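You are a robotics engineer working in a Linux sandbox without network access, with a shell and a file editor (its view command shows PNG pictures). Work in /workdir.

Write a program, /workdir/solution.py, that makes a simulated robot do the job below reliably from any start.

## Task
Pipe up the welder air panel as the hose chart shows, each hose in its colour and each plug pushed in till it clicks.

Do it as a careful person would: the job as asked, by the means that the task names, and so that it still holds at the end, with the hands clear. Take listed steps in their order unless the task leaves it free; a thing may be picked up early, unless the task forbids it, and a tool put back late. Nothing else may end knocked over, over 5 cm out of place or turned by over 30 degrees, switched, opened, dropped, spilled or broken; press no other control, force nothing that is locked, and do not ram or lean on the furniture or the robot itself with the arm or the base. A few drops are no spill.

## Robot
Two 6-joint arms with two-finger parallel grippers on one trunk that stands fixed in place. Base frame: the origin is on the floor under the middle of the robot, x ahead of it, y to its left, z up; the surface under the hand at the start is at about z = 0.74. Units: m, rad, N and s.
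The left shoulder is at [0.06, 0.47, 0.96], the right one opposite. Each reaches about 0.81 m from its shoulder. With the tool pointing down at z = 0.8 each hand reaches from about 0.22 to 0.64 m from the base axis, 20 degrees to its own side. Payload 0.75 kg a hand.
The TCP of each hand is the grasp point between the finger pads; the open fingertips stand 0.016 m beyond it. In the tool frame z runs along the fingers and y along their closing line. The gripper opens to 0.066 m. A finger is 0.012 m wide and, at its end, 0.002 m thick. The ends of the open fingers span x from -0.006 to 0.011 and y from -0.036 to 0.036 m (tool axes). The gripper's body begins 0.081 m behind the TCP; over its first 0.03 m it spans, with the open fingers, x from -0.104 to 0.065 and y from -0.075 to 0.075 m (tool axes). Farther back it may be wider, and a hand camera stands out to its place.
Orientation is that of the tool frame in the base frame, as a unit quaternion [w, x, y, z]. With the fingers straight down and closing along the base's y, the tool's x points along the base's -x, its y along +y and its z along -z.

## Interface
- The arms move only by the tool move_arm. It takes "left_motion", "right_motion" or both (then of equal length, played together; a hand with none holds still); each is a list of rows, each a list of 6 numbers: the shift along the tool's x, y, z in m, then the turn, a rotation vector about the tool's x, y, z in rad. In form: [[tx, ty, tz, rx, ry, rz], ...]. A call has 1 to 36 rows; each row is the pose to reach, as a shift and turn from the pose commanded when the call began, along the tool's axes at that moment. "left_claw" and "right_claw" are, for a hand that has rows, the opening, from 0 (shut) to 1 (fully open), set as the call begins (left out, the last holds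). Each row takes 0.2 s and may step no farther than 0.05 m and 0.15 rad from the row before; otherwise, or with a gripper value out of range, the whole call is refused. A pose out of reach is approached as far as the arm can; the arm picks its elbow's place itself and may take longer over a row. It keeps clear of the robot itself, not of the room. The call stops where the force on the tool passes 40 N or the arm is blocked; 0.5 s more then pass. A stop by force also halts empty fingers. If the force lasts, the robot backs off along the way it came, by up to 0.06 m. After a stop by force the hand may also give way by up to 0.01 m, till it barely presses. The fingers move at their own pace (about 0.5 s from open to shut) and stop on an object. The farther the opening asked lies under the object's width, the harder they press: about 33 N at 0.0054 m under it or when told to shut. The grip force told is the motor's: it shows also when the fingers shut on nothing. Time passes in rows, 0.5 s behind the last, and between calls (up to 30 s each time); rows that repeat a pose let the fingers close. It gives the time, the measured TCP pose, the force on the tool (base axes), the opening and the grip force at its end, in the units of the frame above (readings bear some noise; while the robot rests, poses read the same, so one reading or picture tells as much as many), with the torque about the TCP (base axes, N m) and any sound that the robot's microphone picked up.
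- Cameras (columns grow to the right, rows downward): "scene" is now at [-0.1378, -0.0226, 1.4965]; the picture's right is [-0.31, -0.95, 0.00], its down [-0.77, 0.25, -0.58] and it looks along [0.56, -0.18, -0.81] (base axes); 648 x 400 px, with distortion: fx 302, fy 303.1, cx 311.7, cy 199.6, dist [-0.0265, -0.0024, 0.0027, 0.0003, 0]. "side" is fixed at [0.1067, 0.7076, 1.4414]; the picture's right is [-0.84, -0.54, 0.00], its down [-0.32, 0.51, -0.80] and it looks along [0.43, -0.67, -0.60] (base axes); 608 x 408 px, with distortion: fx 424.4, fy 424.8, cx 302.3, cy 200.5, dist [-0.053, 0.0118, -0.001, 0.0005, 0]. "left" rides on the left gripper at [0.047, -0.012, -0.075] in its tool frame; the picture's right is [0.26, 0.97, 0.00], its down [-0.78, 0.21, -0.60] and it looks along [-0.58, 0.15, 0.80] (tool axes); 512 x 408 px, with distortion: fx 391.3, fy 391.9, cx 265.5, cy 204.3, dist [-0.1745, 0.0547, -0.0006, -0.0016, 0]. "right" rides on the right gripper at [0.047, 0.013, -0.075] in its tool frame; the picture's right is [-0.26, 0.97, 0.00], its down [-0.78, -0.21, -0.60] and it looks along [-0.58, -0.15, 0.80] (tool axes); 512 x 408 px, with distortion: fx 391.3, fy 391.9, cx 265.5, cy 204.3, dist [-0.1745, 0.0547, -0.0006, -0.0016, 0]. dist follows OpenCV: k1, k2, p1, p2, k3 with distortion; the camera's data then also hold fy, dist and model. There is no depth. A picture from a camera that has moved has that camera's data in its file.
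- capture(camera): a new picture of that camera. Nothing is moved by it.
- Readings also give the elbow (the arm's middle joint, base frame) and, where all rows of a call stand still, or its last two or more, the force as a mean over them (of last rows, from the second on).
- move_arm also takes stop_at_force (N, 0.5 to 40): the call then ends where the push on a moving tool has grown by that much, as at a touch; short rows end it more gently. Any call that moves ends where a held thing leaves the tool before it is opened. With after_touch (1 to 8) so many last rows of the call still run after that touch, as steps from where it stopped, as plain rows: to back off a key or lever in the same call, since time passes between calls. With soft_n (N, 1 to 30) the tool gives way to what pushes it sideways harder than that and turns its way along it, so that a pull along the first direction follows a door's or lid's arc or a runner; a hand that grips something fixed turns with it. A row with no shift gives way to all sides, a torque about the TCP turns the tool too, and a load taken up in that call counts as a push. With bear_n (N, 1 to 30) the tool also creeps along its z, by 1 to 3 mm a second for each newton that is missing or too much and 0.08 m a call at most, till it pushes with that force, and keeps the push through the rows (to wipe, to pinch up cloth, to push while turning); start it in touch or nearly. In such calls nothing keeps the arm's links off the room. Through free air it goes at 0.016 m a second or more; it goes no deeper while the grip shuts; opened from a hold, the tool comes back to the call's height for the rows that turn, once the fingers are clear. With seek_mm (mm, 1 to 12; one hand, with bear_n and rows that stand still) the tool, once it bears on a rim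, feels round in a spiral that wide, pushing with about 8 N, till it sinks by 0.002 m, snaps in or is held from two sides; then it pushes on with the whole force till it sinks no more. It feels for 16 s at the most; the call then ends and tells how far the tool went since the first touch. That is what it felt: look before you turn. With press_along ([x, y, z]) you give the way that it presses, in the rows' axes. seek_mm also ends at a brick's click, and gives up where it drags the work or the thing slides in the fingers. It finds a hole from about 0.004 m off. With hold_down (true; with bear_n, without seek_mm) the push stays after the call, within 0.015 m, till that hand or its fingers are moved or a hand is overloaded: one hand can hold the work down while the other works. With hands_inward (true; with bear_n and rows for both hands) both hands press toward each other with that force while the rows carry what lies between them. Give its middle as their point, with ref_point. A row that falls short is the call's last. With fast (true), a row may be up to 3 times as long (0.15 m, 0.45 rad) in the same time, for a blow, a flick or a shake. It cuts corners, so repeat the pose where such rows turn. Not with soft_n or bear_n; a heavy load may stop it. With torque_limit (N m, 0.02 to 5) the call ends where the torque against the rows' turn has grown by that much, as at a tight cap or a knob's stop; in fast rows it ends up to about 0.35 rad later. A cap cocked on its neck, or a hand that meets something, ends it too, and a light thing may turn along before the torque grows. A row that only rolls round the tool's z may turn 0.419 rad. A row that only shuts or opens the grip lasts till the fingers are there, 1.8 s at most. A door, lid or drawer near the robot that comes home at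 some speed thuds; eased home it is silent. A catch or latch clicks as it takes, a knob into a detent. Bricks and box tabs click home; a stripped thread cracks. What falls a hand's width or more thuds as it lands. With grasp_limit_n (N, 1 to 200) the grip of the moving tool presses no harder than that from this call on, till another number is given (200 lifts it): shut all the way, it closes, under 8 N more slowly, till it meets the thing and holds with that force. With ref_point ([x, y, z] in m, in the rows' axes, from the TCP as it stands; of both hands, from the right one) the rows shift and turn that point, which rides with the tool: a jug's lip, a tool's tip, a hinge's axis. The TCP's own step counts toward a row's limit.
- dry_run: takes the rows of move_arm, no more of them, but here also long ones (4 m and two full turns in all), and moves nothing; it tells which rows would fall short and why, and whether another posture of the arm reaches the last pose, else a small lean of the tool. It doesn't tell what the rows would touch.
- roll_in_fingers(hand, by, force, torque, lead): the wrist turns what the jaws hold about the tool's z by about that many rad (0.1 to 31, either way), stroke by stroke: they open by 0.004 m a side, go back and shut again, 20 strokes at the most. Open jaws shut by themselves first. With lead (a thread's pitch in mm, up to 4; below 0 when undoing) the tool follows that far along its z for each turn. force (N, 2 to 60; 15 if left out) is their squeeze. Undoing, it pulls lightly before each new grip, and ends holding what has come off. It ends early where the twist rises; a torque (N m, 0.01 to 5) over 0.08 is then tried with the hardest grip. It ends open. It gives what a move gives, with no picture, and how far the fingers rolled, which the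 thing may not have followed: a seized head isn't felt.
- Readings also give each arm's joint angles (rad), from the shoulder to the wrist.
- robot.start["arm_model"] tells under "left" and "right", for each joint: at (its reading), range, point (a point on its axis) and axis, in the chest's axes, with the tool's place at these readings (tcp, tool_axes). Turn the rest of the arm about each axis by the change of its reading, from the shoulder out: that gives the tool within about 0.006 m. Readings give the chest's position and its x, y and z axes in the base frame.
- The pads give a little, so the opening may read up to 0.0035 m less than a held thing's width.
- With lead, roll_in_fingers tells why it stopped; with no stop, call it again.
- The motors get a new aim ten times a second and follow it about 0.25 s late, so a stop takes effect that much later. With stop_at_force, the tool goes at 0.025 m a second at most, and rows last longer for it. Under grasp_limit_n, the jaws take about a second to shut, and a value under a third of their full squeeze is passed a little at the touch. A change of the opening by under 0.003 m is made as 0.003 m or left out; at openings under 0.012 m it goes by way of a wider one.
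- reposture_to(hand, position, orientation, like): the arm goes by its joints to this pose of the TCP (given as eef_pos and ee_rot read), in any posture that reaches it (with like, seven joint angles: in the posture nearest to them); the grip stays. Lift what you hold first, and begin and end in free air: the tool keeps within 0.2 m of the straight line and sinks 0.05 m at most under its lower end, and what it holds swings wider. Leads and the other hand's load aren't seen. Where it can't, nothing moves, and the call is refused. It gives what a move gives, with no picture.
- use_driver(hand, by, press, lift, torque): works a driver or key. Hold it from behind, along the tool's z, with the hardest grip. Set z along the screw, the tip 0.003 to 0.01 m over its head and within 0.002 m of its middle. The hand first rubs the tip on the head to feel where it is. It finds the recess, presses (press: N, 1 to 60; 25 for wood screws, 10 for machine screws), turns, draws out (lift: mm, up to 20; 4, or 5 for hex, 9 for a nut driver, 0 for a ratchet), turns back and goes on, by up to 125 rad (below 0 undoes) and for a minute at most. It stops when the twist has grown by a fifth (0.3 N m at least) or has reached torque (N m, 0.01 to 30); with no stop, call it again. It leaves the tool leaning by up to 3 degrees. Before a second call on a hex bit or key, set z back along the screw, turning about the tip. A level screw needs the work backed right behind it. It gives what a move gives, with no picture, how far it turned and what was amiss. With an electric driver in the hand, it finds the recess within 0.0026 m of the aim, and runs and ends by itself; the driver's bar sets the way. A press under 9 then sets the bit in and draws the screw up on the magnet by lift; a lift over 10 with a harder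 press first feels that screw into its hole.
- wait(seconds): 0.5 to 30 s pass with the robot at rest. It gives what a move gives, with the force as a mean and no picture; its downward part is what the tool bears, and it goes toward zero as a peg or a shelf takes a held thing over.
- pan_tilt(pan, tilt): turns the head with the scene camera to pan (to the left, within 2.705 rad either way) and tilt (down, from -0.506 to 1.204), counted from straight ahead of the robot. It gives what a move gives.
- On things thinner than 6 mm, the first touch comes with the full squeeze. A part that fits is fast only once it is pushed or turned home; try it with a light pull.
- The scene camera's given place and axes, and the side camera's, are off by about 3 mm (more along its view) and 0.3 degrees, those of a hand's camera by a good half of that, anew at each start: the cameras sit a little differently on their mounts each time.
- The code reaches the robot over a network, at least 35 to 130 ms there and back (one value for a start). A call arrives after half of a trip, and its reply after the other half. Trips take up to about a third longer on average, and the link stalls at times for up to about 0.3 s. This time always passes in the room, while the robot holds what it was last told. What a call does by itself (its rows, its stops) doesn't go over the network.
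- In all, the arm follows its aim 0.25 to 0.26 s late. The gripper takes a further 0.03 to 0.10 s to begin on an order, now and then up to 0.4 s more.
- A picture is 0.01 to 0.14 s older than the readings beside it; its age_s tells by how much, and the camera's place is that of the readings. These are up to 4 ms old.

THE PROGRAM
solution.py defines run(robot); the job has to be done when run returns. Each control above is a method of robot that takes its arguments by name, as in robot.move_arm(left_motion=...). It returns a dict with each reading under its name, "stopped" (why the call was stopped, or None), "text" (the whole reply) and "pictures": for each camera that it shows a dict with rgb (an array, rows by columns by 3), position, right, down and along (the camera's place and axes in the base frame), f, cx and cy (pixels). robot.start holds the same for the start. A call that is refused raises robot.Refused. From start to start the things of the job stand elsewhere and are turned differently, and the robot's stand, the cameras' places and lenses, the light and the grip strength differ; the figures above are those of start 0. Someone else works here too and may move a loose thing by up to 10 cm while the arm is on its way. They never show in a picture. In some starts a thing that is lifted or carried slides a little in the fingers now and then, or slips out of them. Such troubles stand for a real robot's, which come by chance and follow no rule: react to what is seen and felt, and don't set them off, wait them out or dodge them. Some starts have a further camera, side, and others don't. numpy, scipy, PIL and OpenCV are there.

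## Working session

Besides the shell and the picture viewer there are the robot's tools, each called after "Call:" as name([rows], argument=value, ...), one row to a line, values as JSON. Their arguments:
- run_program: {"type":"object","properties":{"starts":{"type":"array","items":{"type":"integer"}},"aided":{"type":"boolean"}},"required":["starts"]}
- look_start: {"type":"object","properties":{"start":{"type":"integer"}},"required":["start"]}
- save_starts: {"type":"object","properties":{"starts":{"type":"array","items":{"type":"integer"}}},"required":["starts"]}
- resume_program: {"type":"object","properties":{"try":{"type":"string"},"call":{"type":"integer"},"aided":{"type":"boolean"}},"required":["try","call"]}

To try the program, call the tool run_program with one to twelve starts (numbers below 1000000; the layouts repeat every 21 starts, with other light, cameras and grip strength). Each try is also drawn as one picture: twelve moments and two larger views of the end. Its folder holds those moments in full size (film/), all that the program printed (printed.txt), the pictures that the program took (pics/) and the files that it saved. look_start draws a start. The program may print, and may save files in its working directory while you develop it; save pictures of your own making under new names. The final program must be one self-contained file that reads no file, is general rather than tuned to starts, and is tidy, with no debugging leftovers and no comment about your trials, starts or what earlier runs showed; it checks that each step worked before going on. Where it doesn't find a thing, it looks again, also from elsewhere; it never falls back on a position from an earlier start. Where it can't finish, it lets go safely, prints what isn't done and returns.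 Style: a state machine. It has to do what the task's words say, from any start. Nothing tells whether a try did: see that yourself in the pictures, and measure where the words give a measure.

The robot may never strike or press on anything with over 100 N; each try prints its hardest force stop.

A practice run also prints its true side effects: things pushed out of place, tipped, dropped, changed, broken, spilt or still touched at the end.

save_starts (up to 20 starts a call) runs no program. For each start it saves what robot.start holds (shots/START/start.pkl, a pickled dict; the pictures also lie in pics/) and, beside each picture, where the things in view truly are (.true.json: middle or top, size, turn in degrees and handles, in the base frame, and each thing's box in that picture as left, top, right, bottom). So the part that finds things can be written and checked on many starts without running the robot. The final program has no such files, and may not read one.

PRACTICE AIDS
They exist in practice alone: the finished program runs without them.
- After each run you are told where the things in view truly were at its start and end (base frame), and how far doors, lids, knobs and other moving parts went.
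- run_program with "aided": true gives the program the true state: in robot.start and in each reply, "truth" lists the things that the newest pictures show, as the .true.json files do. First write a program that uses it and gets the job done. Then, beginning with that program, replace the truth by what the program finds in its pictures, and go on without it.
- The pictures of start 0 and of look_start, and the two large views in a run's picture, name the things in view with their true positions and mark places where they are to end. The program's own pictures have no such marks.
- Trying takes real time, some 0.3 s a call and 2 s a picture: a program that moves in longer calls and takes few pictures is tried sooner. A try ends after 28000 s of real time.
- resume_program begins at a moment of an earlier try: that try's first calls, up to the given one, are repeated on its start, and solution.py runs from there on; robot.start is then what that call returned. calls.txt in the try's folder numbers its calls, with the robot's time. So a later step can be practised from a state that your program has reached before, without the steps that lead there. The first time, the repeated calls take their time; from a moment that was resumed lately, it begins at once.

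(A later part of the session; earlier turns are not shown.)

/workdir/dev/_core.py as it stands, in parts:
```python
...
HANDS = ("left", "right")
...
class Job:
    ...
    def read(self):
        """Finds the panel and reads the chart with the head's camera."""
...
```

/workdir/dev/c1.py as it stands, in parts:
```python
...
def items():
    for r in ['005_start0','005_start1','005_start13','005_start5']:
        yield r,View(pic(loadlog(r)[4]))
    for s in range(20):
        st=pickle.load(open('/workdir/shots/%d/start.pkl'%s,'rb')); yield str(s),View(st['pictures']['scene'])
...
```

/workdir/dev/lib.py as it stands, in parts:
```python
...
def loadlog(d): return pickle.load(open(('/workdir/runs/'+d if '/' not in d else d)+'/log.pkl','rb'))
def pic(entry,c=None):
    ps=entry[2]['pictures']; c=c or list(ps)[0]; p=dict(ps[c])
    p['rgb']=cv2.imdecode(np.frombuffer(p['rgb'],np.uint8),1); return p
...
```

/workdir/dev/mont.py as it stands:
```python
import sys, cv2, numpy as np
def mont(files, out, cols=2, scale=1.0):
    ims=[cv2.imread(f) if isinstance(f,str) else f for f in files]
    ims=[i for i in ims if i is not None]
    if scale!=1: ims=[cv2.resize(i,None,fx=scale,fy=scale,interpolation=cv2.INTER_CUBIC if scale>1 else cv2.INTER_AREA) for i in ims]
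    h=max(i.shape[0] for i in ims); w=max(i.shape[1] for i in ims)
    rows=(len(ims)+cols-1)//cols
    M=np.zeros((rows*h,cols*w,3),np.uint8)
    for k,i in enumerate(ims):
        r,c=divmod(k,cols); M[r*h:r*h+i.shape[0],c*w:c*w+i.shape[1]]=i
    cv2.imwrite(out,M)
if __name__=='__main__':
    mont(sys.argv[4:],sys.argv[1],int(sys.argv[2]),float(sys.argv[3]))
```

```bash
cd /workdir; cat src/b_panel.py src/b_sheet.py; cat dev/h1.py dev/h2.py; ls runs/010* | head -40
```

```text
# ---------------------------------------------------------------- the panel

def find_panel(view):
    """The panel's (x, y, yaw, z) from its row of blue rings in a head picture, or None."""
    blue = (view.rgb[..., 2] - view.rgb[..., :2].mean(2)) / (view.rgb.mean(2) + 0.1)
    xs, ys = np.arange(0.3, 0.85, 2 * MM), np.arange(-0.7, 0.7, 2 * MM)
    z = TABLE_Z + PORT_HEIGHT
    plane = np.stack(np.broadcast_arrays(xs[:, None], ys[None], z), -1)
    flat = sample(np.minimum(blue, 0.5), view.project(plane))
    spots = ndimage.gaussian_filter(flat, 3) - ndimage.gaussian_filter(flat, 8)

    def rings(x, y, yaw):
        x, y, yaw = (np.asarray(value)[..., None] for value in (x, y, yaw))
        cells = np.stack([y + np.cos(yaw) * Panel.SIDEWAYS - ys[0], x - np.sin(yaw) * Panel.SIDEWAYS - xs[0]], -1)
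        return sample(spots, cells / (2 * MM))

    best, spans = np.array([0.56, 0.0, 0.0]), np.array([0.16, 0.24, 0.3])
    for counts, cap in (((55, 81, 41), 0.04), ((9, 9, 9), 0.2), ((9, 9, 9), 0.2)):
        grid = np.meshgrid(*[middle + span * np.linspace(-1, 1, n) for middle, span, n in zip(best, spans, counts)])
        score = np.minimum(rings(*grid), cap).sum(-1)
        best = np.array([values.flat[score.argmax()] for values in grid])
        spans = 3 * spans / counts
    return np.append(best, z) if np.sum(rings(*best) > 0.02) >= 13 else None


def spot_rings(view, panel):
    """Blue rings on the panel's face, as (sideways, upward) from its middle."""
    across = panel.local(view.eye)[1] + np.arange(-0.3, 0.3, MM)
    rise = np.arange(-0.06, 0.06, MM)
    pixels = view.project(panel.middle + across[None, :, None] * panel.left + rise[:, None, None] * UP)
    seen = view.visible(pixels).astype(np.float32)
    blue = sample(view.colour("blue"), pixels) * seen
    radius = np.hypot(*np.mgrid[-16:17, -16:17])
    parts = [(radius > 6.5) & (radius < 9.5), radius < 4.5, (radius > 12) & (radius < 15)]
    kernels = [part.astype(np.float32) / part.sum() for part in parts]
    band, hole, outside = (cv2.filter2D(blue, -1, kernel) / np.maximum(cv2.filter2D(seen, -1, kernel), least)
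                           for kernel, least in zip(kernels, (0.6, 0.3, 0.4)))
    score = band - hole - 2 * outside
    rows, columns = np.nonzero((score == ndimage.maximum_filter(score, 21)) & (score > 0.45))
    return np.column_stack([across[columns], rise[rows]])


def measure_ring(view, panel, centre):
    """Fits circles to the outer and inner rim of the ring near centre.

    Gives the ring's middle as (column, row, log of its distance) with the covariance of that, or None.
    """
    angles = np.linspace(0, 2 * np.pi, 48, endpoint=False)
    around = np.column_stack([np.cos(angles), np.sin(angles)])
    face = panel.frame[:3, 1:3].T
    radii = np.arange(2, 15, 0.2) * MM
    pixels = view.project(centre + radii[None, :, None] * (around @ face)[:, None])
    rgb = sample(view.rgb, pixels)
    slope = ndimage.gaussian_filter1d(rgb[..., 2] - rgb[..., :2].mean(-1), 2, axis=1, order=1)
    share = sample(view.colour("blue"), pixels)
    spokes = np.arange(len(angles))
    points, wanted = [], []
    for radius, sign in ((RING_RADIUS, -1), (RING_INSIDE, 1)):
        rise = sign * slope * (np.roll(share, -6 * sign, 1) > 0.4) * (np.roll(share, 6 * sign, 1) < 0.4)
        rim = (rise * (np.abs(radii - radius) < 3 * MM))[:, 4:-4].argmax(1) + 4
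        near = np.maximum(rise[spokes[:, None], rim[:, None] + np.arange(-3, 4)], 0) ** 2
        found = (near[:, 3] > 0) & view.visible(pixels[spokes, rim])
        reach = radii[rim] + 0.2 * MM * (near @ np.arange(-3, 4)) / (near.sum(1) + 1e-12)
        points += list((around * reach[:, None])[found])
        wanted += [radius] * found.sum()
    if len(points) < 24:
        return None
    points, wanted = np.array(points), np.array(wanted)

    middles = np.mgrid[-12:13, -12:13].reshape(2, -1).T * 0.25 * MM
    misses = np.linalg.norm(points[None] - middles[:, None], axis=2) - wanted
    circle = np.append(middles[np.minimum(np.abs(misses), 0.6 * MM).sum(1).argmin()], RING_RADIUS)
    pixel = np.linalg.norm(centre - view.eye) / view.focal[0]
    for limit in (0.8 * MM, 0.5 * MM, 0.3 * MM):
        miss = np.linalg.norm(points - circle[:2], axis=1) - wanted * circle[2] / RING_RADIUS
        good = np.abs(miss) < limit + 0.5 * pixel
        if good.sum() < 24 or np.sum(good & (wanted == RING_RADIUS)) < 12:
            return None
        slopes = np.column_stack([unit(points - circle[:2]), wanted / RING_RADIUS])[good]
        spread = np.linalg.inv(slopes.T @ slopes + np.diag([0, 0, 1.0]) + 1e-6 * np.eye(3))
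        circle += spread @ (slopes.T @ miss[good] + [0, 0, RING_RADIUS - circle[2]])

    def reading(values):
        middle = centre + values[:2] @ face
        return np.append(view.project(middle), np.log(np.linalg.norm(middle - view.eye) * RING_RADIUS / values[2]))

    change = jacobian(reading, circle)
    floor = np.diag([0.4, 0.4, 0.01 + 0.3 * pixel / RING_RADIUS]) ** 2
    return reading(circle), change @ spread @ change.T * pixel ** 2 + floor


def jacobian(function, values, step=1e-5):
    base = function(values)
    return np.column_stack([(function(values + step * axis) - base) / step for axis in np.eye(len(values))])


# ---------------------------------------------------------------- the chart

# How much of the red, green and blue light each ink takes away.
INKS = unit(np.array([[39, 65, 65], [70, 60, 38], [27, 40, 88], [66, 46, 59], [58, 58, 58]]))


def read_chart(view, panel):
    """The hoses that the chart behind the panel shows, as (colour, (port, port)), or None.

    The chart draws the ports as a row of dots in the panel's order, and each hose as a bracket under two of them.
    """
    rows, columns = np.mgrid[-80:100, -200:201]
    sheet = np.array([0.16, 0, 0.255]) - 2 * MM * (rows[..., None] * heading(0, 1.2) + columns[..., None] * LEFT)
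    rgb = sample(view.rgb, view.project(place(panel.frame, sheet)))
    paper = cv2.GaussianBlur(cv2.morphologyEx(rgb, cv2.MORPH_CLOSE, np.ones((15, 15))), (0, 0), 4)
    ink = np.clip(1 - rgb / (paper + 0.01), 0, 1)
    dark = ink.max(-1)

    stems = ndimage.uniform_filter1d(dark, 14, axis=0, origin=-7)
    blots = ndimage.uniform_filter(ink.min(-1), 5)
    trials = np.array(list(itertools.product(np.arange(170, 231), np.arange(0.62, 0.86, 0.004))))
    dots = (trials[:, :1] - trials[:, 1:] * Panel.SIDEWAYS / (2 * MM) + 0.5).astype(int)
    gaps = (dots[:, 1:] + dots[:, :-1]) // 2
    scores = np.array([(blots[row] + stems[row + 5])[dots].mean(1) - (blots[row] + stems[row + 5])[gaps].mean(1)
                       for row in range(120)])
    top, best = np.unravel_index(scores.argmax(), scores.shape)
    dots = dots[best]

    tints = np.array([ink[top + 8:top + 20, dot - 2:dot + 3].mean((0, 1)) for dot in dots])
    colours = (tints @ INKS.T).argmax(1)
    lines = ndimage.maximum_filter(dark, 3)

    def bracket(pair):
        """How clearly the two dots are joined, by the weakest stretch of the best bracket."""
        first, last = dots[list(pair)]
        strokes = [np.concatenate([lines[top:row, first], lines[row, first:last], lines[top:row, last]])
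                   for row in range(top + 15, top + 60)]
        return max(np.percentile(stroke, 4) for stroke in strokes) / lines[top + 8:top + 20, [first, last]].mean()

    def pairings(ports):
        if not ports:
            yield []
        for other in ports[1:]:
            yield from ([(ports[0], other)] + rest for rest in pairings([port for port in ports[1:] if port != other]))

    hoses = []
    for index, colour in enumerate(COLOURS):
        ports = np.nonzero(colours == index)[0].tolist()
        if len(ports) % 2 or len(ports) > 8:
            return None
        clearness, pairs = max((min(map(bracket, pairs), default=1), pairs) for pairs in pairings(ports))
        if clearness < 0.45:
            return None
        hoses += [(colour, pair) for pair in pairs]
    return hoses


from lib import *
# top-down rectification of head pictures
ims=[]
for r in sys.argv[1:]:
    run,i=(r.split(':')+[None])[:2]; L=loadlog(run)
    idx=[k for k,e in enumerate(L) if 'scene' in e[2]['pictures'] and e[0]=='capture']; v=View(pic(L[idx[int(i or 0)]],'scene'))
    xs=np.arange(0.7,0.1,-0.002); ys=np.arange(0.9,-0.9,-0.002)
    P=np.stack(np.broadcast_arrays(xs[:,None],ys[None],0.745),-1); im=(sample(v.rgb,v.project(P))[...,::-1]*255).astype(np.uint8).copy()
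    for y in np.arange(-0.8,0.81,0.2): cv2.putText(im,'%.1f'%y,(int((0.9-y)/0.002)-12,295),0,0.4,(0,255,255),1)
    for x in np.arange(0.2,0.7,0.1): cv2.putText(im,'-%.1f'%x,(0,int((0.7-x)/0.002)+4),0,0.4,(0,255,255),1)
    cv2.putText(im,r,(60,15),0,0.5,(0,255,255),1); ims.append(im)
while len(ims)%2: ims.append(ims[0]*0)
cv2.imwrite('/workdir/pics/a.png',np.vstack([np.hstack(ims[k:k+2]) for k in range(0,len(ims),2)]))
from lib import *
ims=[]; Ls=[]
for run in ['010_start%d'%k for k in (21,24,25,30,23,29)]:
    N=noted(run); idx=sorted(set(n[0] for n in N))[:6]
    for i in idx:
        v,panel,d=getview(run,i); im=bgr(v); ps=[asplug(panel,c,loc,yaw,p) for k,c,loc,yaw,p,s in N if k==i]
        T=[]
        for p in ps:
            t0=time.time(); t=trace_hose(v,p,0.198); T.append(t); dt=time.time()-t0
            for u,q in zip(v.project(t[:,:3]),t[:,4]): cv2.circle(im,tuple(np.round(u).astype(int).tolist()),2,(255,0,255) if q>0.25 else (255,255,0),-1)
        for a in range(len(ps)):
            for b in range(a):
                if ps[a].colour==ps[b].colour and min(T[a][:,4].mean(),T[b][:,4].mean())>0.5 and min(T[a][-6:,4].min(),T[b][-6:,4].min())>0.25:
                    D=cdist(T[a][-8:,:2],T[b][-1:,:2])[:,0]; Ls.append((D.argmin()-7)*6+(D[-1]*1000 if D.argmin()==7 else 0))
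        if i in idx[1:5:3]: ims.append(cv2.resize(im,(400,319),interpolation=cv2.INTER_AREA))
print(np.round(Ls),dt)
cv2.imwrite('/workdir/pics/a.png',np.vstack([np.hstack(ims[k:k+4]) for k in range(0,12,4)]))
for k in (21,23,24,25,27,28,29,30): print(k,list(loadlog('010_start%d'%k)[0][2]['pictures']),end=' ')
runs/010_start21:
calls.txt
film
film.png
log.pkl
pics
printed.txt
solution.py
trace.txt
views.pkl

runs/010_start23:
calls.txt
film
film.png
log.pkl
pics
printed.txt
solution.py
trace.txt
views.pkl

runs/010_start24:
calls.txt
film
film.png
log.pkl
pics
printed.txt
solution.py
trace.txt
views.pkl

runs/010_start25:
calls.txt
film
film.png
log.pkl
pics
printed.txt
```

```bash
cd /workdir/dev; python h1.py 010_start21 010_start23 010_start24 010_start25 010_start27 010_start28 010_start29 010_start30; cp ../pics/a.png ../pics/b.png; python h1.py 010_start21:-1 010_start23:-1 010_start24:-1 010_start25:-1 010_start27:-1 010_start28:-1 010_start29:-1 010_start30:-1
```

```text
(no output)
```

View /workdir/pics/b.png

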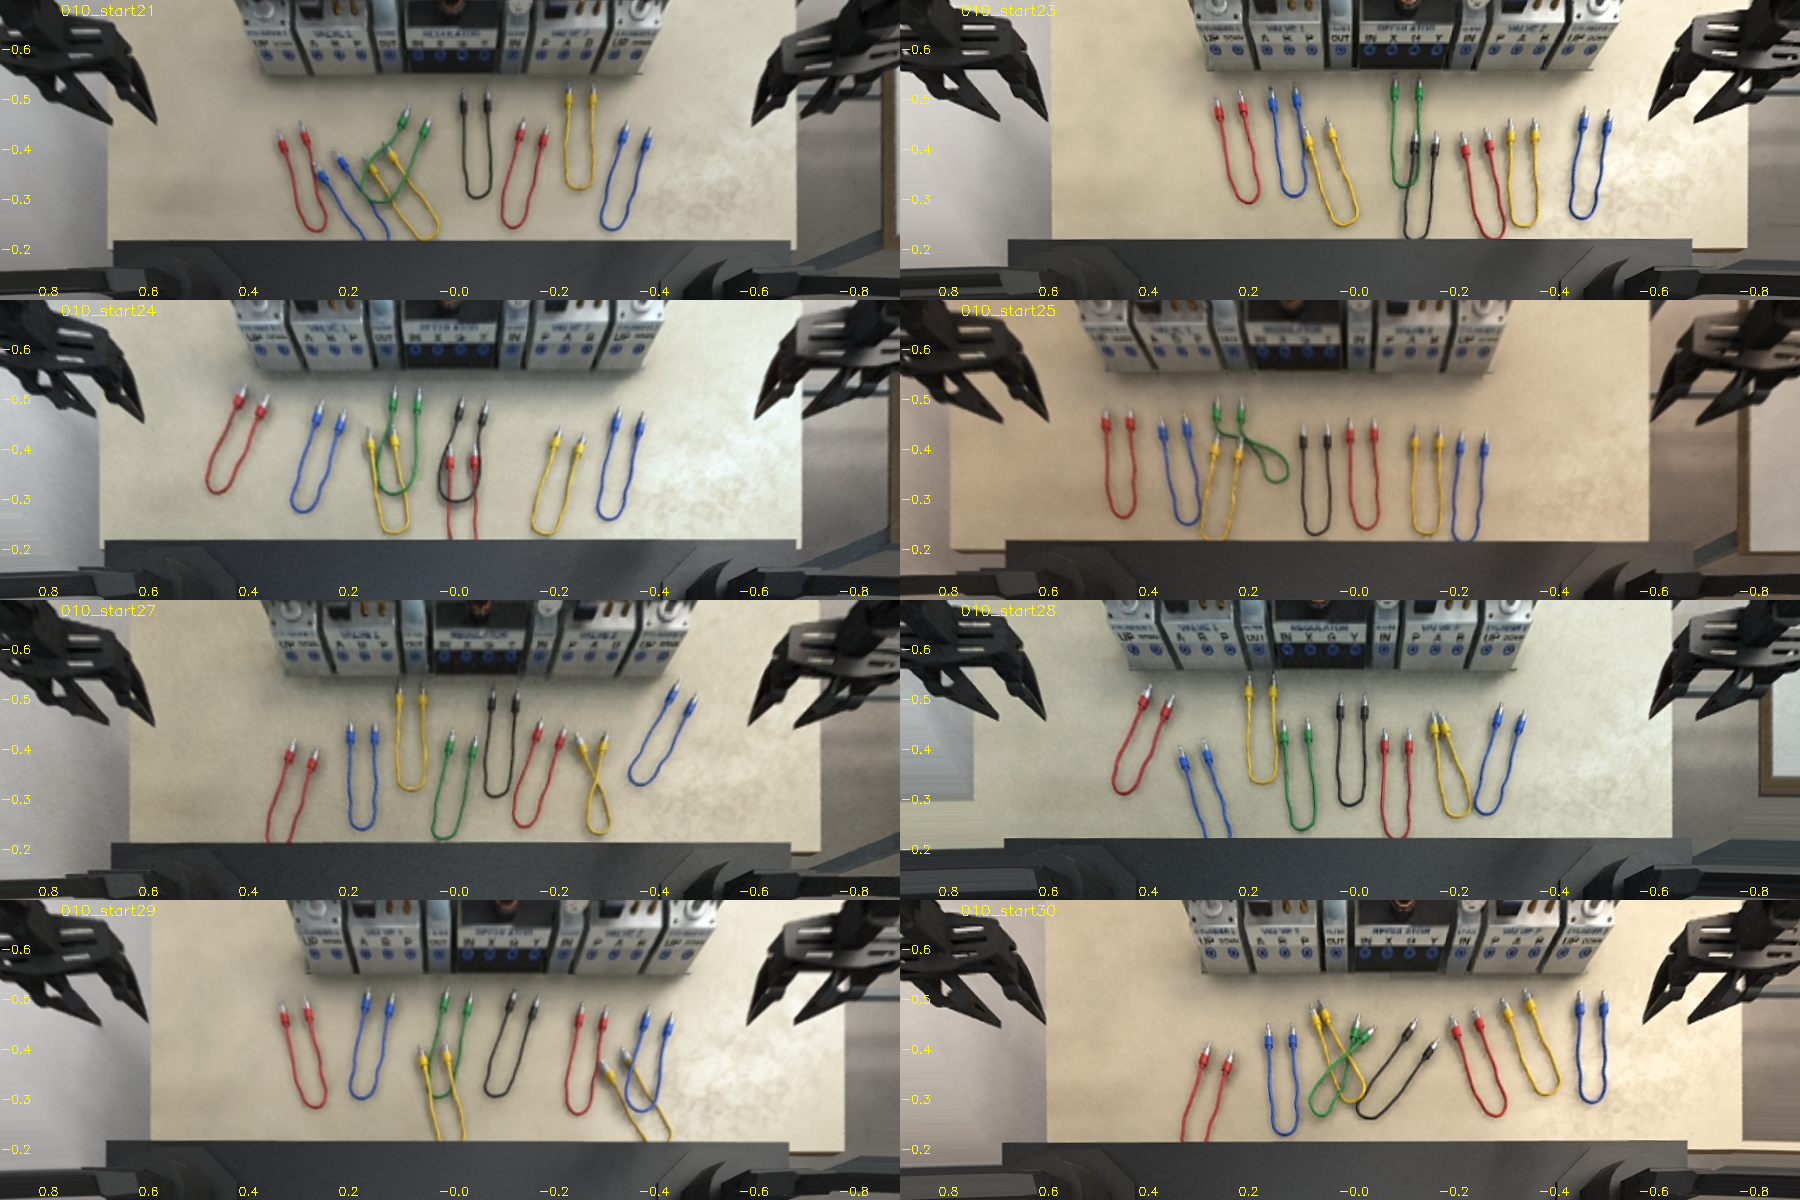

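View /workdir/pics/a.png

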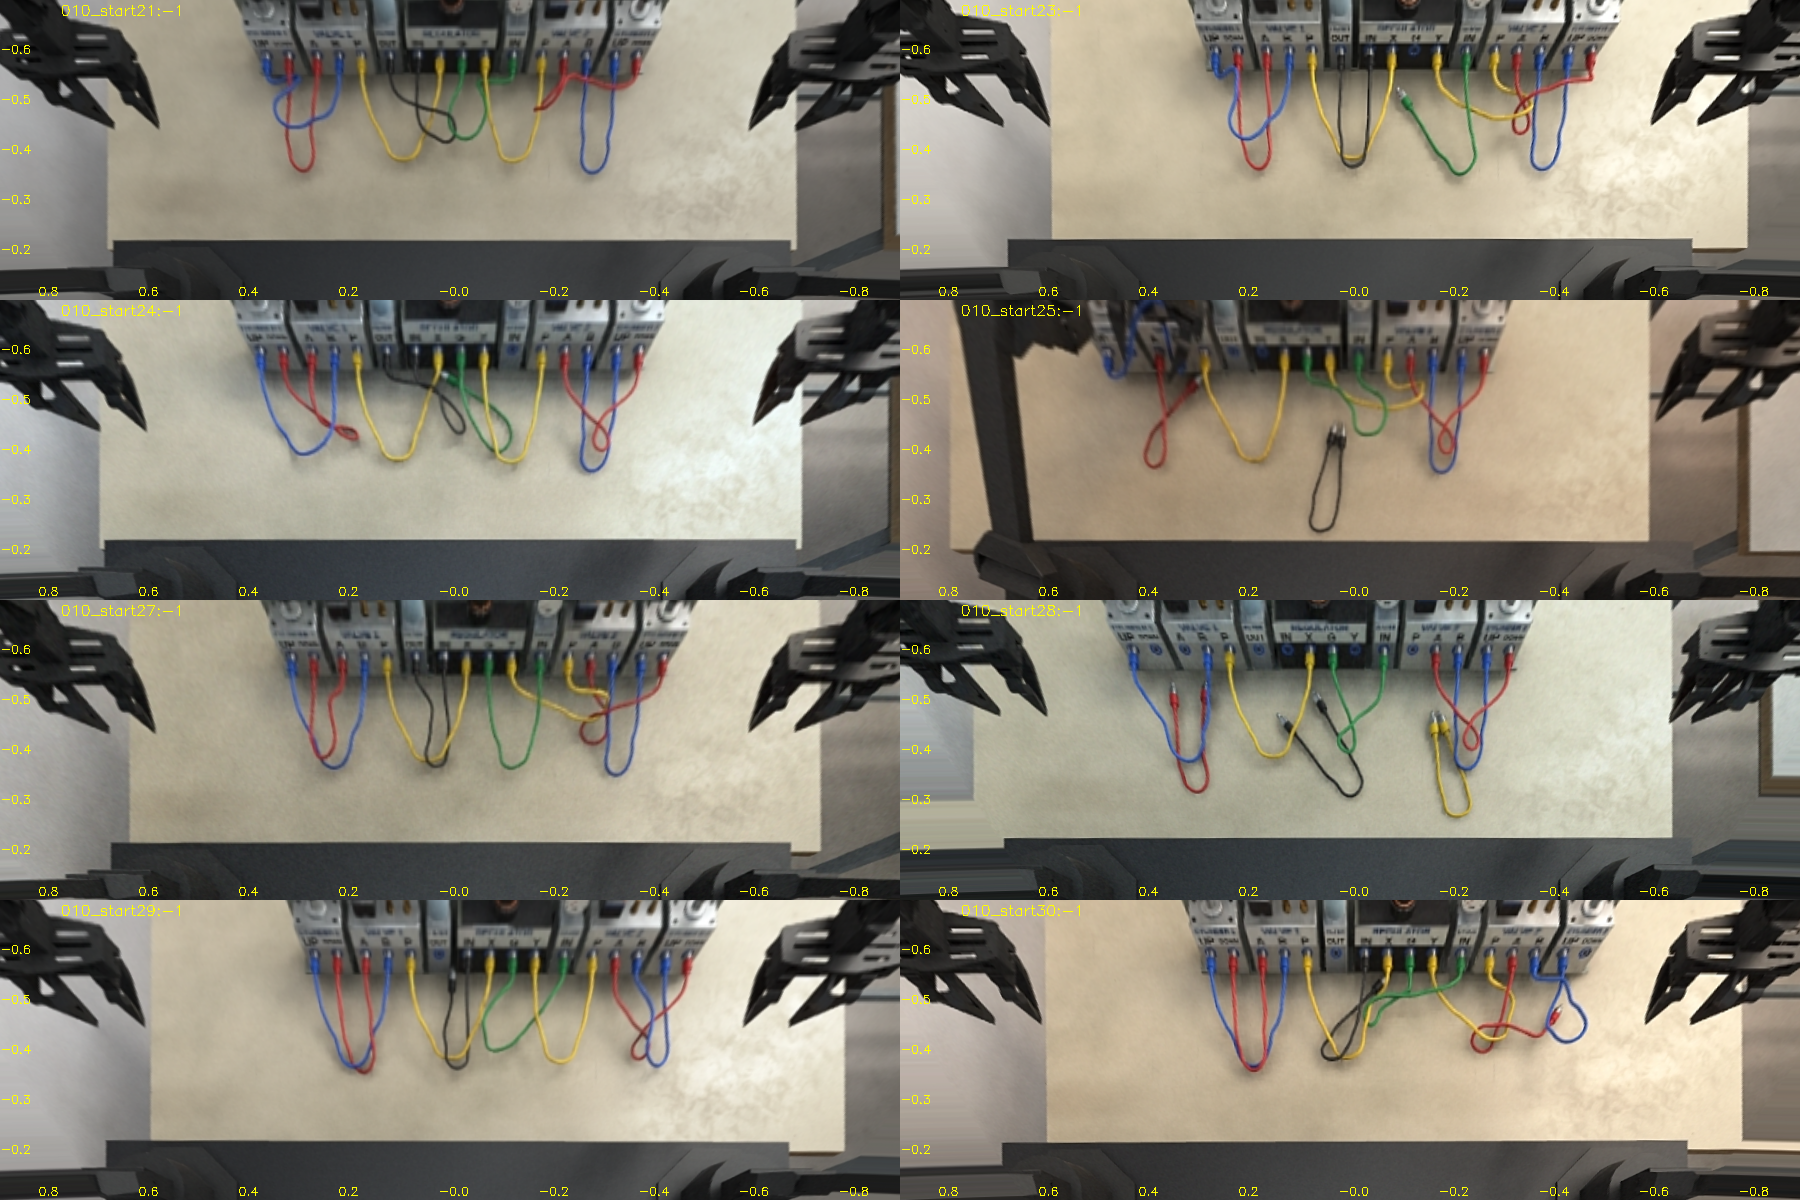

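```bash
cd /workdir/dev; cat > i1.py <<'E'
from lib import *
import re,collections
H=collections.Counter(); 
for run in ['010_start%d'%k for k in (21,23,24,25,27,28,29,30)]+['009_start22','009_start26','009_start34']:
    L=loadlog(run); out=[]; wx=[]
    for i,(n,kw,d) in enumerate(L):
        if d.get('heard'): H[(n,str(d['heard']))]+=1
        if n=='move_arm' and d.get('stopped'):
            rows=np.array(kw.get('left_motion',kw.get('right_motion'))); st=np.linalg.norm(np.diff(np.vstack([np.zeros(3),rows[:,:3]]),axis=0),axis=1)
            m=re.search(r'row (\d+)',d['text']); r=int(m.group(1)); f=re.search(r'(\d+) N',str(d['stopped']))
            if st.max()>0.012: out.append('%d:%.0f>%s'%(i,1000*st[max(r-2,0)],f.group(1) if f else str(d['stopped'])[:40]))
        for h in HANDS:
            if n=='move_arm' and h+'_motion' in kw:
                w,x,y,z=d[h+'_ee_rot']; R=Rotation.from_quat([x,y,z,w]).as_matrix(); p=np.array(d[h+'_eef_pos']); wx.append((round((p-0.2*R[:,2])[0],3),round(p[0],3),round(p[1],2),round(p[2],2)))
    tr=open('/workdir/runs/%s/trace.txt'%run).read()
    print(run,out,sorted(wx)[0],'b-1:',len(re.findall(' b-1 ',tr)),'of',len(re.findall('GRASP',tr)))
print(H)
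print(L[0][2]['arm_model']['left']['range'])
E
python i1.py; grep -h " b-1 " ../runs/010*/trace.txt | cut -c1-130; grep DRY ../runs/011_start22/trace.txt | cut -c1-200 | sed -n '2,3p;14,15p'
```

```text
010_start21 ['92:0>40', '269:0>40', '270:0>40', '384:0>40', '422:27>48', '423:35>55', '454:27>50', '455:17>44', '458:17>40', '461:17>44', '491:0>40', '538:4>40', '551:29>40', '552:22>40', '623:0>40', '624:0>40', '625:0>40', '626:0>40', '686:0>40', '847:12>stopped in row 5 (right hand): the held ', '908:0>40', '909:0>40', '910:0>40'] (np.float64(0.217), np.float64(0.333), np.float64(0.13), np.float64(0.78)) b-1: 0 of 32
010_start23 ['37:0>40', '203:0>40', '204:0>40', '238:0>40', '658:0>40', '706:0>40'] (np.float64(0.213), np.float64(0.216), np.float64(-0.09), np.float64(0.95)) b-1: 3 of 20
010_start24 ['69:0>40', '179:13>43', '182:17>46', '192:18>41', '195:17>48', '205:33>52', '208:17>48', '226:39>58', '229:17>47', '239:19>42', '242:17>48', '260:36>44', '360:0>40', '464:28>48', '465:20>52', '468:17>40', '492:21>52', '495:17>40', '498:17>40', '503:17>40', '546:14>40', '547:13>40', '550:17>55', '553:17>54', '555:24>109', '564:4>42', '623:0>40', '637:18>40', '689:0>40', '690:0>40', '716:0>40', '718:0>40', '731:8>54', '804:4>40', '842:0>40'] (np.float64(0.138), np.float64(0.135), np.float64(-0.37), np.float64(0.95)) b-1: 0 of 32
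010_start25 ['210:28>40', '237:0>40', '440:20>44', '445:17>40', '450:17>40', '455:17>40', '460:17>40', '465:17>40', '470:17>40', '475:17>40', '480:17>40', '485:17>40', '490:17>40', '495:17>40', '500:17>40', '507:42>48', '510:17>40', '512:46>42', '515:7>40', '517:41>52', '520:39>40', '522:47>45', '525:38>40', '527:42>40', '530:32>40', '532:42>44', '535:33>40', '537:44>44', '540:27>40', '542:42>44', '547:41>47', '550:36>40', '552:45>73', '555:32>40', '557:41>55', '560:28>40', '562:47>54', '570:32>40', '572:45>40', '575:33>40', '577:44>45', '585:28>40'] (np.float64(0.129), np.float64(0.13), np.float64(-0.03), np.float64(0.96)) b-1: 2 of 15
010_start27 ['124:0>40', '125:0>40', '288:0>40', '395:17>43', '563:0>40', '564:0>40', '875:0>40'] (np.float64(0.233), np.float64(0.37), np.float64(-0.28), np.float64(0.78)) b-1: 1 of 26
010_start28 ['129:17>40', '181:14>48', '372:8>49', '478:0>40', '507:0>40', '508:0>40', '509:0>40', '771:27>44', '827:0>40'] (np.float64(0.162), np.float64(0.16), np.float64(0.07), np.float64(0.92)) b-1: 3 of 21
010_start29 ['381:31>40', '442:28>40', '491:0>40'] (np.float64(0.163), np.float64(0.172), np.float64(0.08), np.float64(0.92)) b-1: 3 of 21
010_start30 ['182:0>40', '215:0>40', '272:16>63', '477:0>40', '642:27>40', '643:15>40', '676:0>40', '838:16>52'] (np.float64(0.207), np.float64(0.331), np.float64(0.22), np.float64(0.79)) b-1: 7 of 30
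009_start22 [] (np.float64(0.292), np.float64(0.41), np.float64(0.03), np.float64(0.79)) b-1: 0 of 3
009_start26 ['93:17>40'] (np.float64(0.273), np.float64(0.385), np.float64(0.23), np.float64(0.79)) b-1: 0 of 3
009_start34 [] (np.float64(0.298), np.float64(0.298), np.float64(-0.47), np.float64(0.97)) b-1: 0 of 3
Counter({('move_arm', 'snap'): 116, ('move_arm', 'thud'): 2, ('move_arm', 'pop, thud'): 1, ('move_arm', 'pop'): 1})
[[-3.05433, 3.05433], [-1.81514, 1.22173], [0.0, 0.0], [0.03491, 3.10669], [-3.05433, 3.05433], [-1.8326, 2.19911], [-3.05433, 3.05433]]
GRASP blue13 t=860 #638 r b-1 tilt 0.85 roll 0.00 skew 0.0 open 27 cost 4.0 at [-97 -364 7]/-8/2 s0.77 land [-30 -350 8]/-17/0 s0.
GRASP red12 t=954 #716 r b-1 tilt 0.85 roll 0.00 skew 0.0 open 27 cost 3.9 at [-139 -153 8]/20/0 s0.83 land [-30 -126 8]/15/0 s0.0
GRASP red15 t=1043 #776 r b-1 tilt 0.75 roll 0.00 skew 0.0 open 27 cost 7.8 at [-39 -366 8]/-27/0 s0.89
GRASP blue0 t=60 #49 l b-1 tilt 0.75 roll 0.00 skew 0.0 open 27 cost 4.4 at [-38 303 8]/24/1 s0.82
GRASP red2 t=502 #404 l b-1 tilt 0.85 roll 0.00 skew 0.0 open 27 cost 7.4 at [-95 335 7]/2/-0 s0.80 land [-30 300 8]/-0/0 s0.00 ov
GRASP yellow9 t=175 #136 r b-1 tilt 0.75 roll 0.00 skew 0.0 open 27 cost 3.0 at [-140 -208 9]/25/7 s0.85 land [-30 -158 8]/-17/0 s
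GRASP red2 t=155 #126 l b-1 tilt 0.85 roll 0.00 skew 0.0 open 27 cost 7.2 at [-63 328 7]/-15/-0 s0.73 land [-30 300 8]/1/0 s0.00 o
GRASP red1 t=224 #180 l b-1 tilt 0.85 roll 0.00 skew -0.4 open 37 cost 12.5 at [-23 291 8]/40/-0 s0.52
GRASP red1 t=450 #371 l b-1 tilt 0.75 roll 0.00 skew 0.0 open 27 cost 6.3 at [-28 289 8]/23/1 s0.53
GRASP red15 t=345 #281 r b-1 tilt 0.85 roll 0.00 skew 0.2 open 32 cost 8.5 at [-23 -248 8]/-37/-0 s0.83
GRASP red15 t=368 #299 r b-1 tilt 0.75 roll 0.12 skew 0.2 open 32 cost 9.3 at [-23 -266 8]/-40/-0 s0.81
GRASP red15 t=413 #324 r b-1 tilt 0.65 roll 0.48 skew 0.0 open 27 cost 5.2 at [-75 -331 49]/-61/6 s0.75
GRASP yellow9 t=83 #69 r b-1 tilt 0.85 roll 0.00 skew 0.0 open 27 cost 4.3 at [-77 -220 8]/22/-0 s0.81 land [-29 -107 8]/0/0 s0.00
GRASP blue13 t=149 #122 r b-1 tilt 0.85 roll 0.00 skew 0.0 open 27 cost 3.8 at [-63 -366 7]/2/3 s0.77 land [-30 -350 8]/-17/0 s0.0
GRASP blue14 t=210 #166 r b-1 tilt 0.85 roll 0.00 skew 0.0 open 27 cost 7.2 at [-18 -270 8]/-26/2 s0.71
GRASP red12 t=246 #195 r b-1 tilt 0.85 roll 0.00 skew 0.0 open 27 cost 7.1 at [-91 -135 7]/28/-2 s0.72 land [-30 -114 8]/19/0 s0.0
GRASP red15 t=346 #271 r b-1 tilt 0.85 roll 0.00 skew 0.4 open 37 cost 12.9 at [-23 -259 8]/-44/-0 s0.75
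GRASP red15 t=442 #339 r b-1 tilt 0.85 roll 0.00 skew 0.4 open 37 cost 14.5 at [-22 -181 10]/-29/-16 s0.79
GRASP red15 t=492 #372 r b-1 tilt 0.85 roll 0.06 skew 0.0 open 27 cost 7.8 at [-24 -185 7]/-32/1 s0.78
DRY 0.2 0.0 -1.57 [ 1.27  0.77  1.45 -0.    0.94 -0.26] left hand would fall short: row 1 (row 1: the arm would meet the robot's body; short by 0.081 m and 0.454 rad; no clear posture reaches the last
DRY 0.17 0.0 -1.57 [ 1.33  0.74  1.49 -0.    0.91 -0.2 ] left hand would fall short: row 1 (row 1: the arm would meet the robot's body; short by 0.111 m and 0.576 rad; no clear posture reaches the las
DRY 0.2 0.2 0 [ 1.09  0.36  2.29 -0.    0.5   1.12] left hand would fall short: row 1 (row 1: the arm would meet the robot's body; short by 0.014 m and 0.0 rad; no clear posture reaches the last pose 
DRY 0.17 0.2 0 [ 1.18  0.34  2.33 -0.    0.48  1.21] left hand would fall short: row 1 (row 1: the arm would meet the robot's body; short by 0.049 m and 0.017 rad; no clear posture reaches the last po
```

```bash
cd /workdir; awk '/#54[3-9] |#55[0-6] /{p=1} p{print; n++} n>42{exit}' runs/010_start24/trace.txt | cut -c1-330; cd dev; python - <<'E'
from lib import *
L=loadlog('010_start24')
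for i in (553,554,555): print(i,L[i][0],{k:np.round(v,3).tolist() for k,v in L[i][1].items() if 'motion' not in k and k!='hand'}, [L[i][2][k] for k in ('right_eef_pos','right_ft_force','left_eef_pos','left_ft_force')], L[i][2]['text'][:400].split('\n')[0])
E
```

```text
CARRY green10 t=691 #545 
    #546 move_arm  stopped in row 7 (right hand): the force on the tool passed its limit at 40 N (the readings are from after the stop); the commanded pose is now the measured one
    move r [485 -109 806] err [-18.7 203.7 -27.9] F [-6 -8 1] gap 14.6 q [0.98 1.05 0.99 -0.41 0.39 0.58]
carry, green plug for port 11: the move was stopped: stopped in row 7 (right hand): the force on the tool passed its limit at 40 N (the readings are from after the stop); the commanded pose is now the measured one
RECOVER green10 t=692 #546 
SET_DOWN green10 t=692 #546 
    #547 move_arm  stopped in row 7 (right hand): the force on the tool passed its limit at 40 N (the readings are from after the stop); the commanded pose is now the measured one
    move r [461 -105 760] err [5.3 177.9 40.4] F [-5 -8 0] gap 14.6 q [0.98 0.96 1.08 -0.46 0.45 0.65]
    grip gap 22.1 force 0.8
    #549 reposture_to  
    #550 move_arm  stopped in row 3 (right hand): the force on the tool passed its limit at 55 N (the readings are from after the stop); the commanded pose is now the measured one
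    move r [433 58 870] err [35.2 3.2 -56.7] F [5 1 -5] gap 22.8 q [0.96 0.90 1.17 -0.51 0.41 0.69]
    grip gap 27.1 force 1.1
    #552 reposture_to  
    #553 move_arm  stopped in row 3 (right hand): the force on the tool passed its limit at 54 N (the readings are from after the stop); the commanded pose is now the measured one
    move r [437 46 870] err [33.5 10.1 -53.0] F [8 6 -7] gap 27.4 q [0.95 0.87 1.21 -0.54 0.37 0.72]
recover, green plug for port 11: the move was stopped: stopped in row 3 (right hand): the force on the tool passed its limit at 54 N (the readings are from after the stop); the commanded pose is now the measured one
CHOOSE  t=703 #553 
FIND red2 t=703 #553 
    #554 reposture_to  stopped (right hand): the force on the tool passed its limit at 65 N (the readings are from after the stop); the commanded pose is now the measured one
    #555 move_arm  right hand out of reach, approached as far as the arm can: row 6 (row 6: joint 2 at its end (1 is at the shoulder); short by 0.008 m and 0.035 rad) | stopped in row 7 (right hand): the force on the tool passed its limit at 109 N (the readings are from after the stop); the commanded pose is now the measured one
    move r [319 35 885] err [226.0 77.4 -17.8] F [-20 -18 8] gap 65.8 q [0.91 1.10 0.74 -0.59 0.30 0.45]
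find, red plug for port 3: the move was stopped: stopped in row 7 (right hand): the force on the tool passed its limit at 109 N (the readings are from after the stop); the commanded pose is now the measured one
RECOVER red2 t=707 #555 
    grip gap 65.8 force 0.7
    #557 reposture_to  
    move r [507 91 884] err [-0.7 -0.6 -2.8] F [6 9 -7] gap 65.5 q [0.94 0.89 1.11 -1.18 0.22 1.07]
CHOOSE  t=710 #558 
FIND red1 t=710 #558 
    move r [300 -470 970] err [0.9 -2.5 -1.7] F [2 0 -5] gap 65.5 q [-0.01 -0.35 2.24 0.00 1.28 -0.02]
    move l [404 331 885] err [-3.0 -1.1 -7.0] F [-8 3 0] gap 66.0 q [0.37 0.21 1.93 0.05 1.05 0.44]
  #561 look rings [1, 2] 
      *1 red [-40 403 7]/-31/-1 s0.85  
CHOOSE  t=716 #561 
APPROACH red1 t=716 #561 
    move l [486 426 791] err [-6.7 1.9 -8.7] F [2 -0 2] gap 38.9 q [-0.09 0.44 2.19 1.55 0.43 -1.95]
  #563 look rings [] 
      *1 red [-38 401 7]/-32/1 s0.85  
GRASP red1 t=721 #563 l b1 tilt 0.65 roll -0.06 skew 0.0 open 27 cost 1.5 at [-38 401 7]/-32/1 s0.85 land [-30 264 8]/0/0 s0.00 over 75
    #564 move_arm  stopped in row 5 (left hand): the force on the tool passed its limit at 42 N (the readings are from after the stop); the commanded pose is now the measured one
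    move l [507 411 759] err [-7.6 4.4 0.8] F [1 0 3] gap 26.4 q [-0.07 0.55 2.13 1.79 0.44 -2.17]
grasp, red plug for port 2: something is in the way of the fingers
RECOVER red1 t=723 #564 
553 move_arm {} [[0.4731, 0.0482, 0.8148], [7.7, 6.5, -7.3], [0.2858, 0.4665, 0.9674], [-1.7, 0.7, -1.2]] clock: 703.3
554 reposture_to {'position': [0.321, 0.03, 0.902], 'orientation': [-0.0, -0.001, 0.997, 0.076], 'like': [1.066, 0.74, 0.0, 1.024, 0.08, 1.278, 1.044]} [[0.4743, 0.0464, 0.8204], [19.0, 21.7, -12.8], [0.2858, 0.4665, 0.9675], [-1.9, 0.0, -0.5]] clock: 705.0
555 move_arm {'right_claw': 1.0} [[0.5489, 0.105, 0.8641], [-19.9, -18.1, 8.5], [0.2858, 0.4665, 0.9674], [-0.7, -0.4, -0.1]] clock: 706.8
```

```bash
cd /workdir/dev; ls ../runs/010_start25/film | head -20; python tr.py 010_start25 480 560; python - <<'E'
from lib import *
ims=[]
for run,lo,hi in (('010_start25',425,520),('010_start24',540,556)):
    L=loadlog(run); idx=[i for i in range(lo,hi) if L[i][0]=='capture']; print(idx)
L=loadlog('010_start25'); p=pic(L[-1],'scene')['rgb'][...,::-1]; ims.append(cv2.resize(p[60:260,40:300],None,fx=3,fy=3,interpolation=cv2.INTER_CUBIC))
cv2.imwrite('/workdir/pics/a.png',ims[0])
E
```

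```text
00_0s.png
01_32s.png
02_54s.png
03_92s.png
04_132s.png
05_187s.png
06_233s.png
07_327s.png
08_455s.png
09_591s.png
10_658s.png
11_720s.png

red2 t=502 #404 l b-1 0.85 c7.4 at [-95 335 7]/2/-0 s0.80 >[-30 300 8]o75 g14.4 {-0.2,0.7>15.8 f38/15!}
 !t=538 #438 approach: the plug is not where it was <#440 stop r5>
 !t=543 #438 recover: the move was stopped
 !t=548 #438 find: the hand did not arrive <#445 stop r3>
 !t=552 #438 recover: the move was stopped
 !t=555 #438 find: the hand did not arrive <#450 stop r3>
 !t=557 #438 recover: the move was stopped
 !t=560 #438 find: the hand did not arrive
[430, 432, 434, 438]
[540]
```

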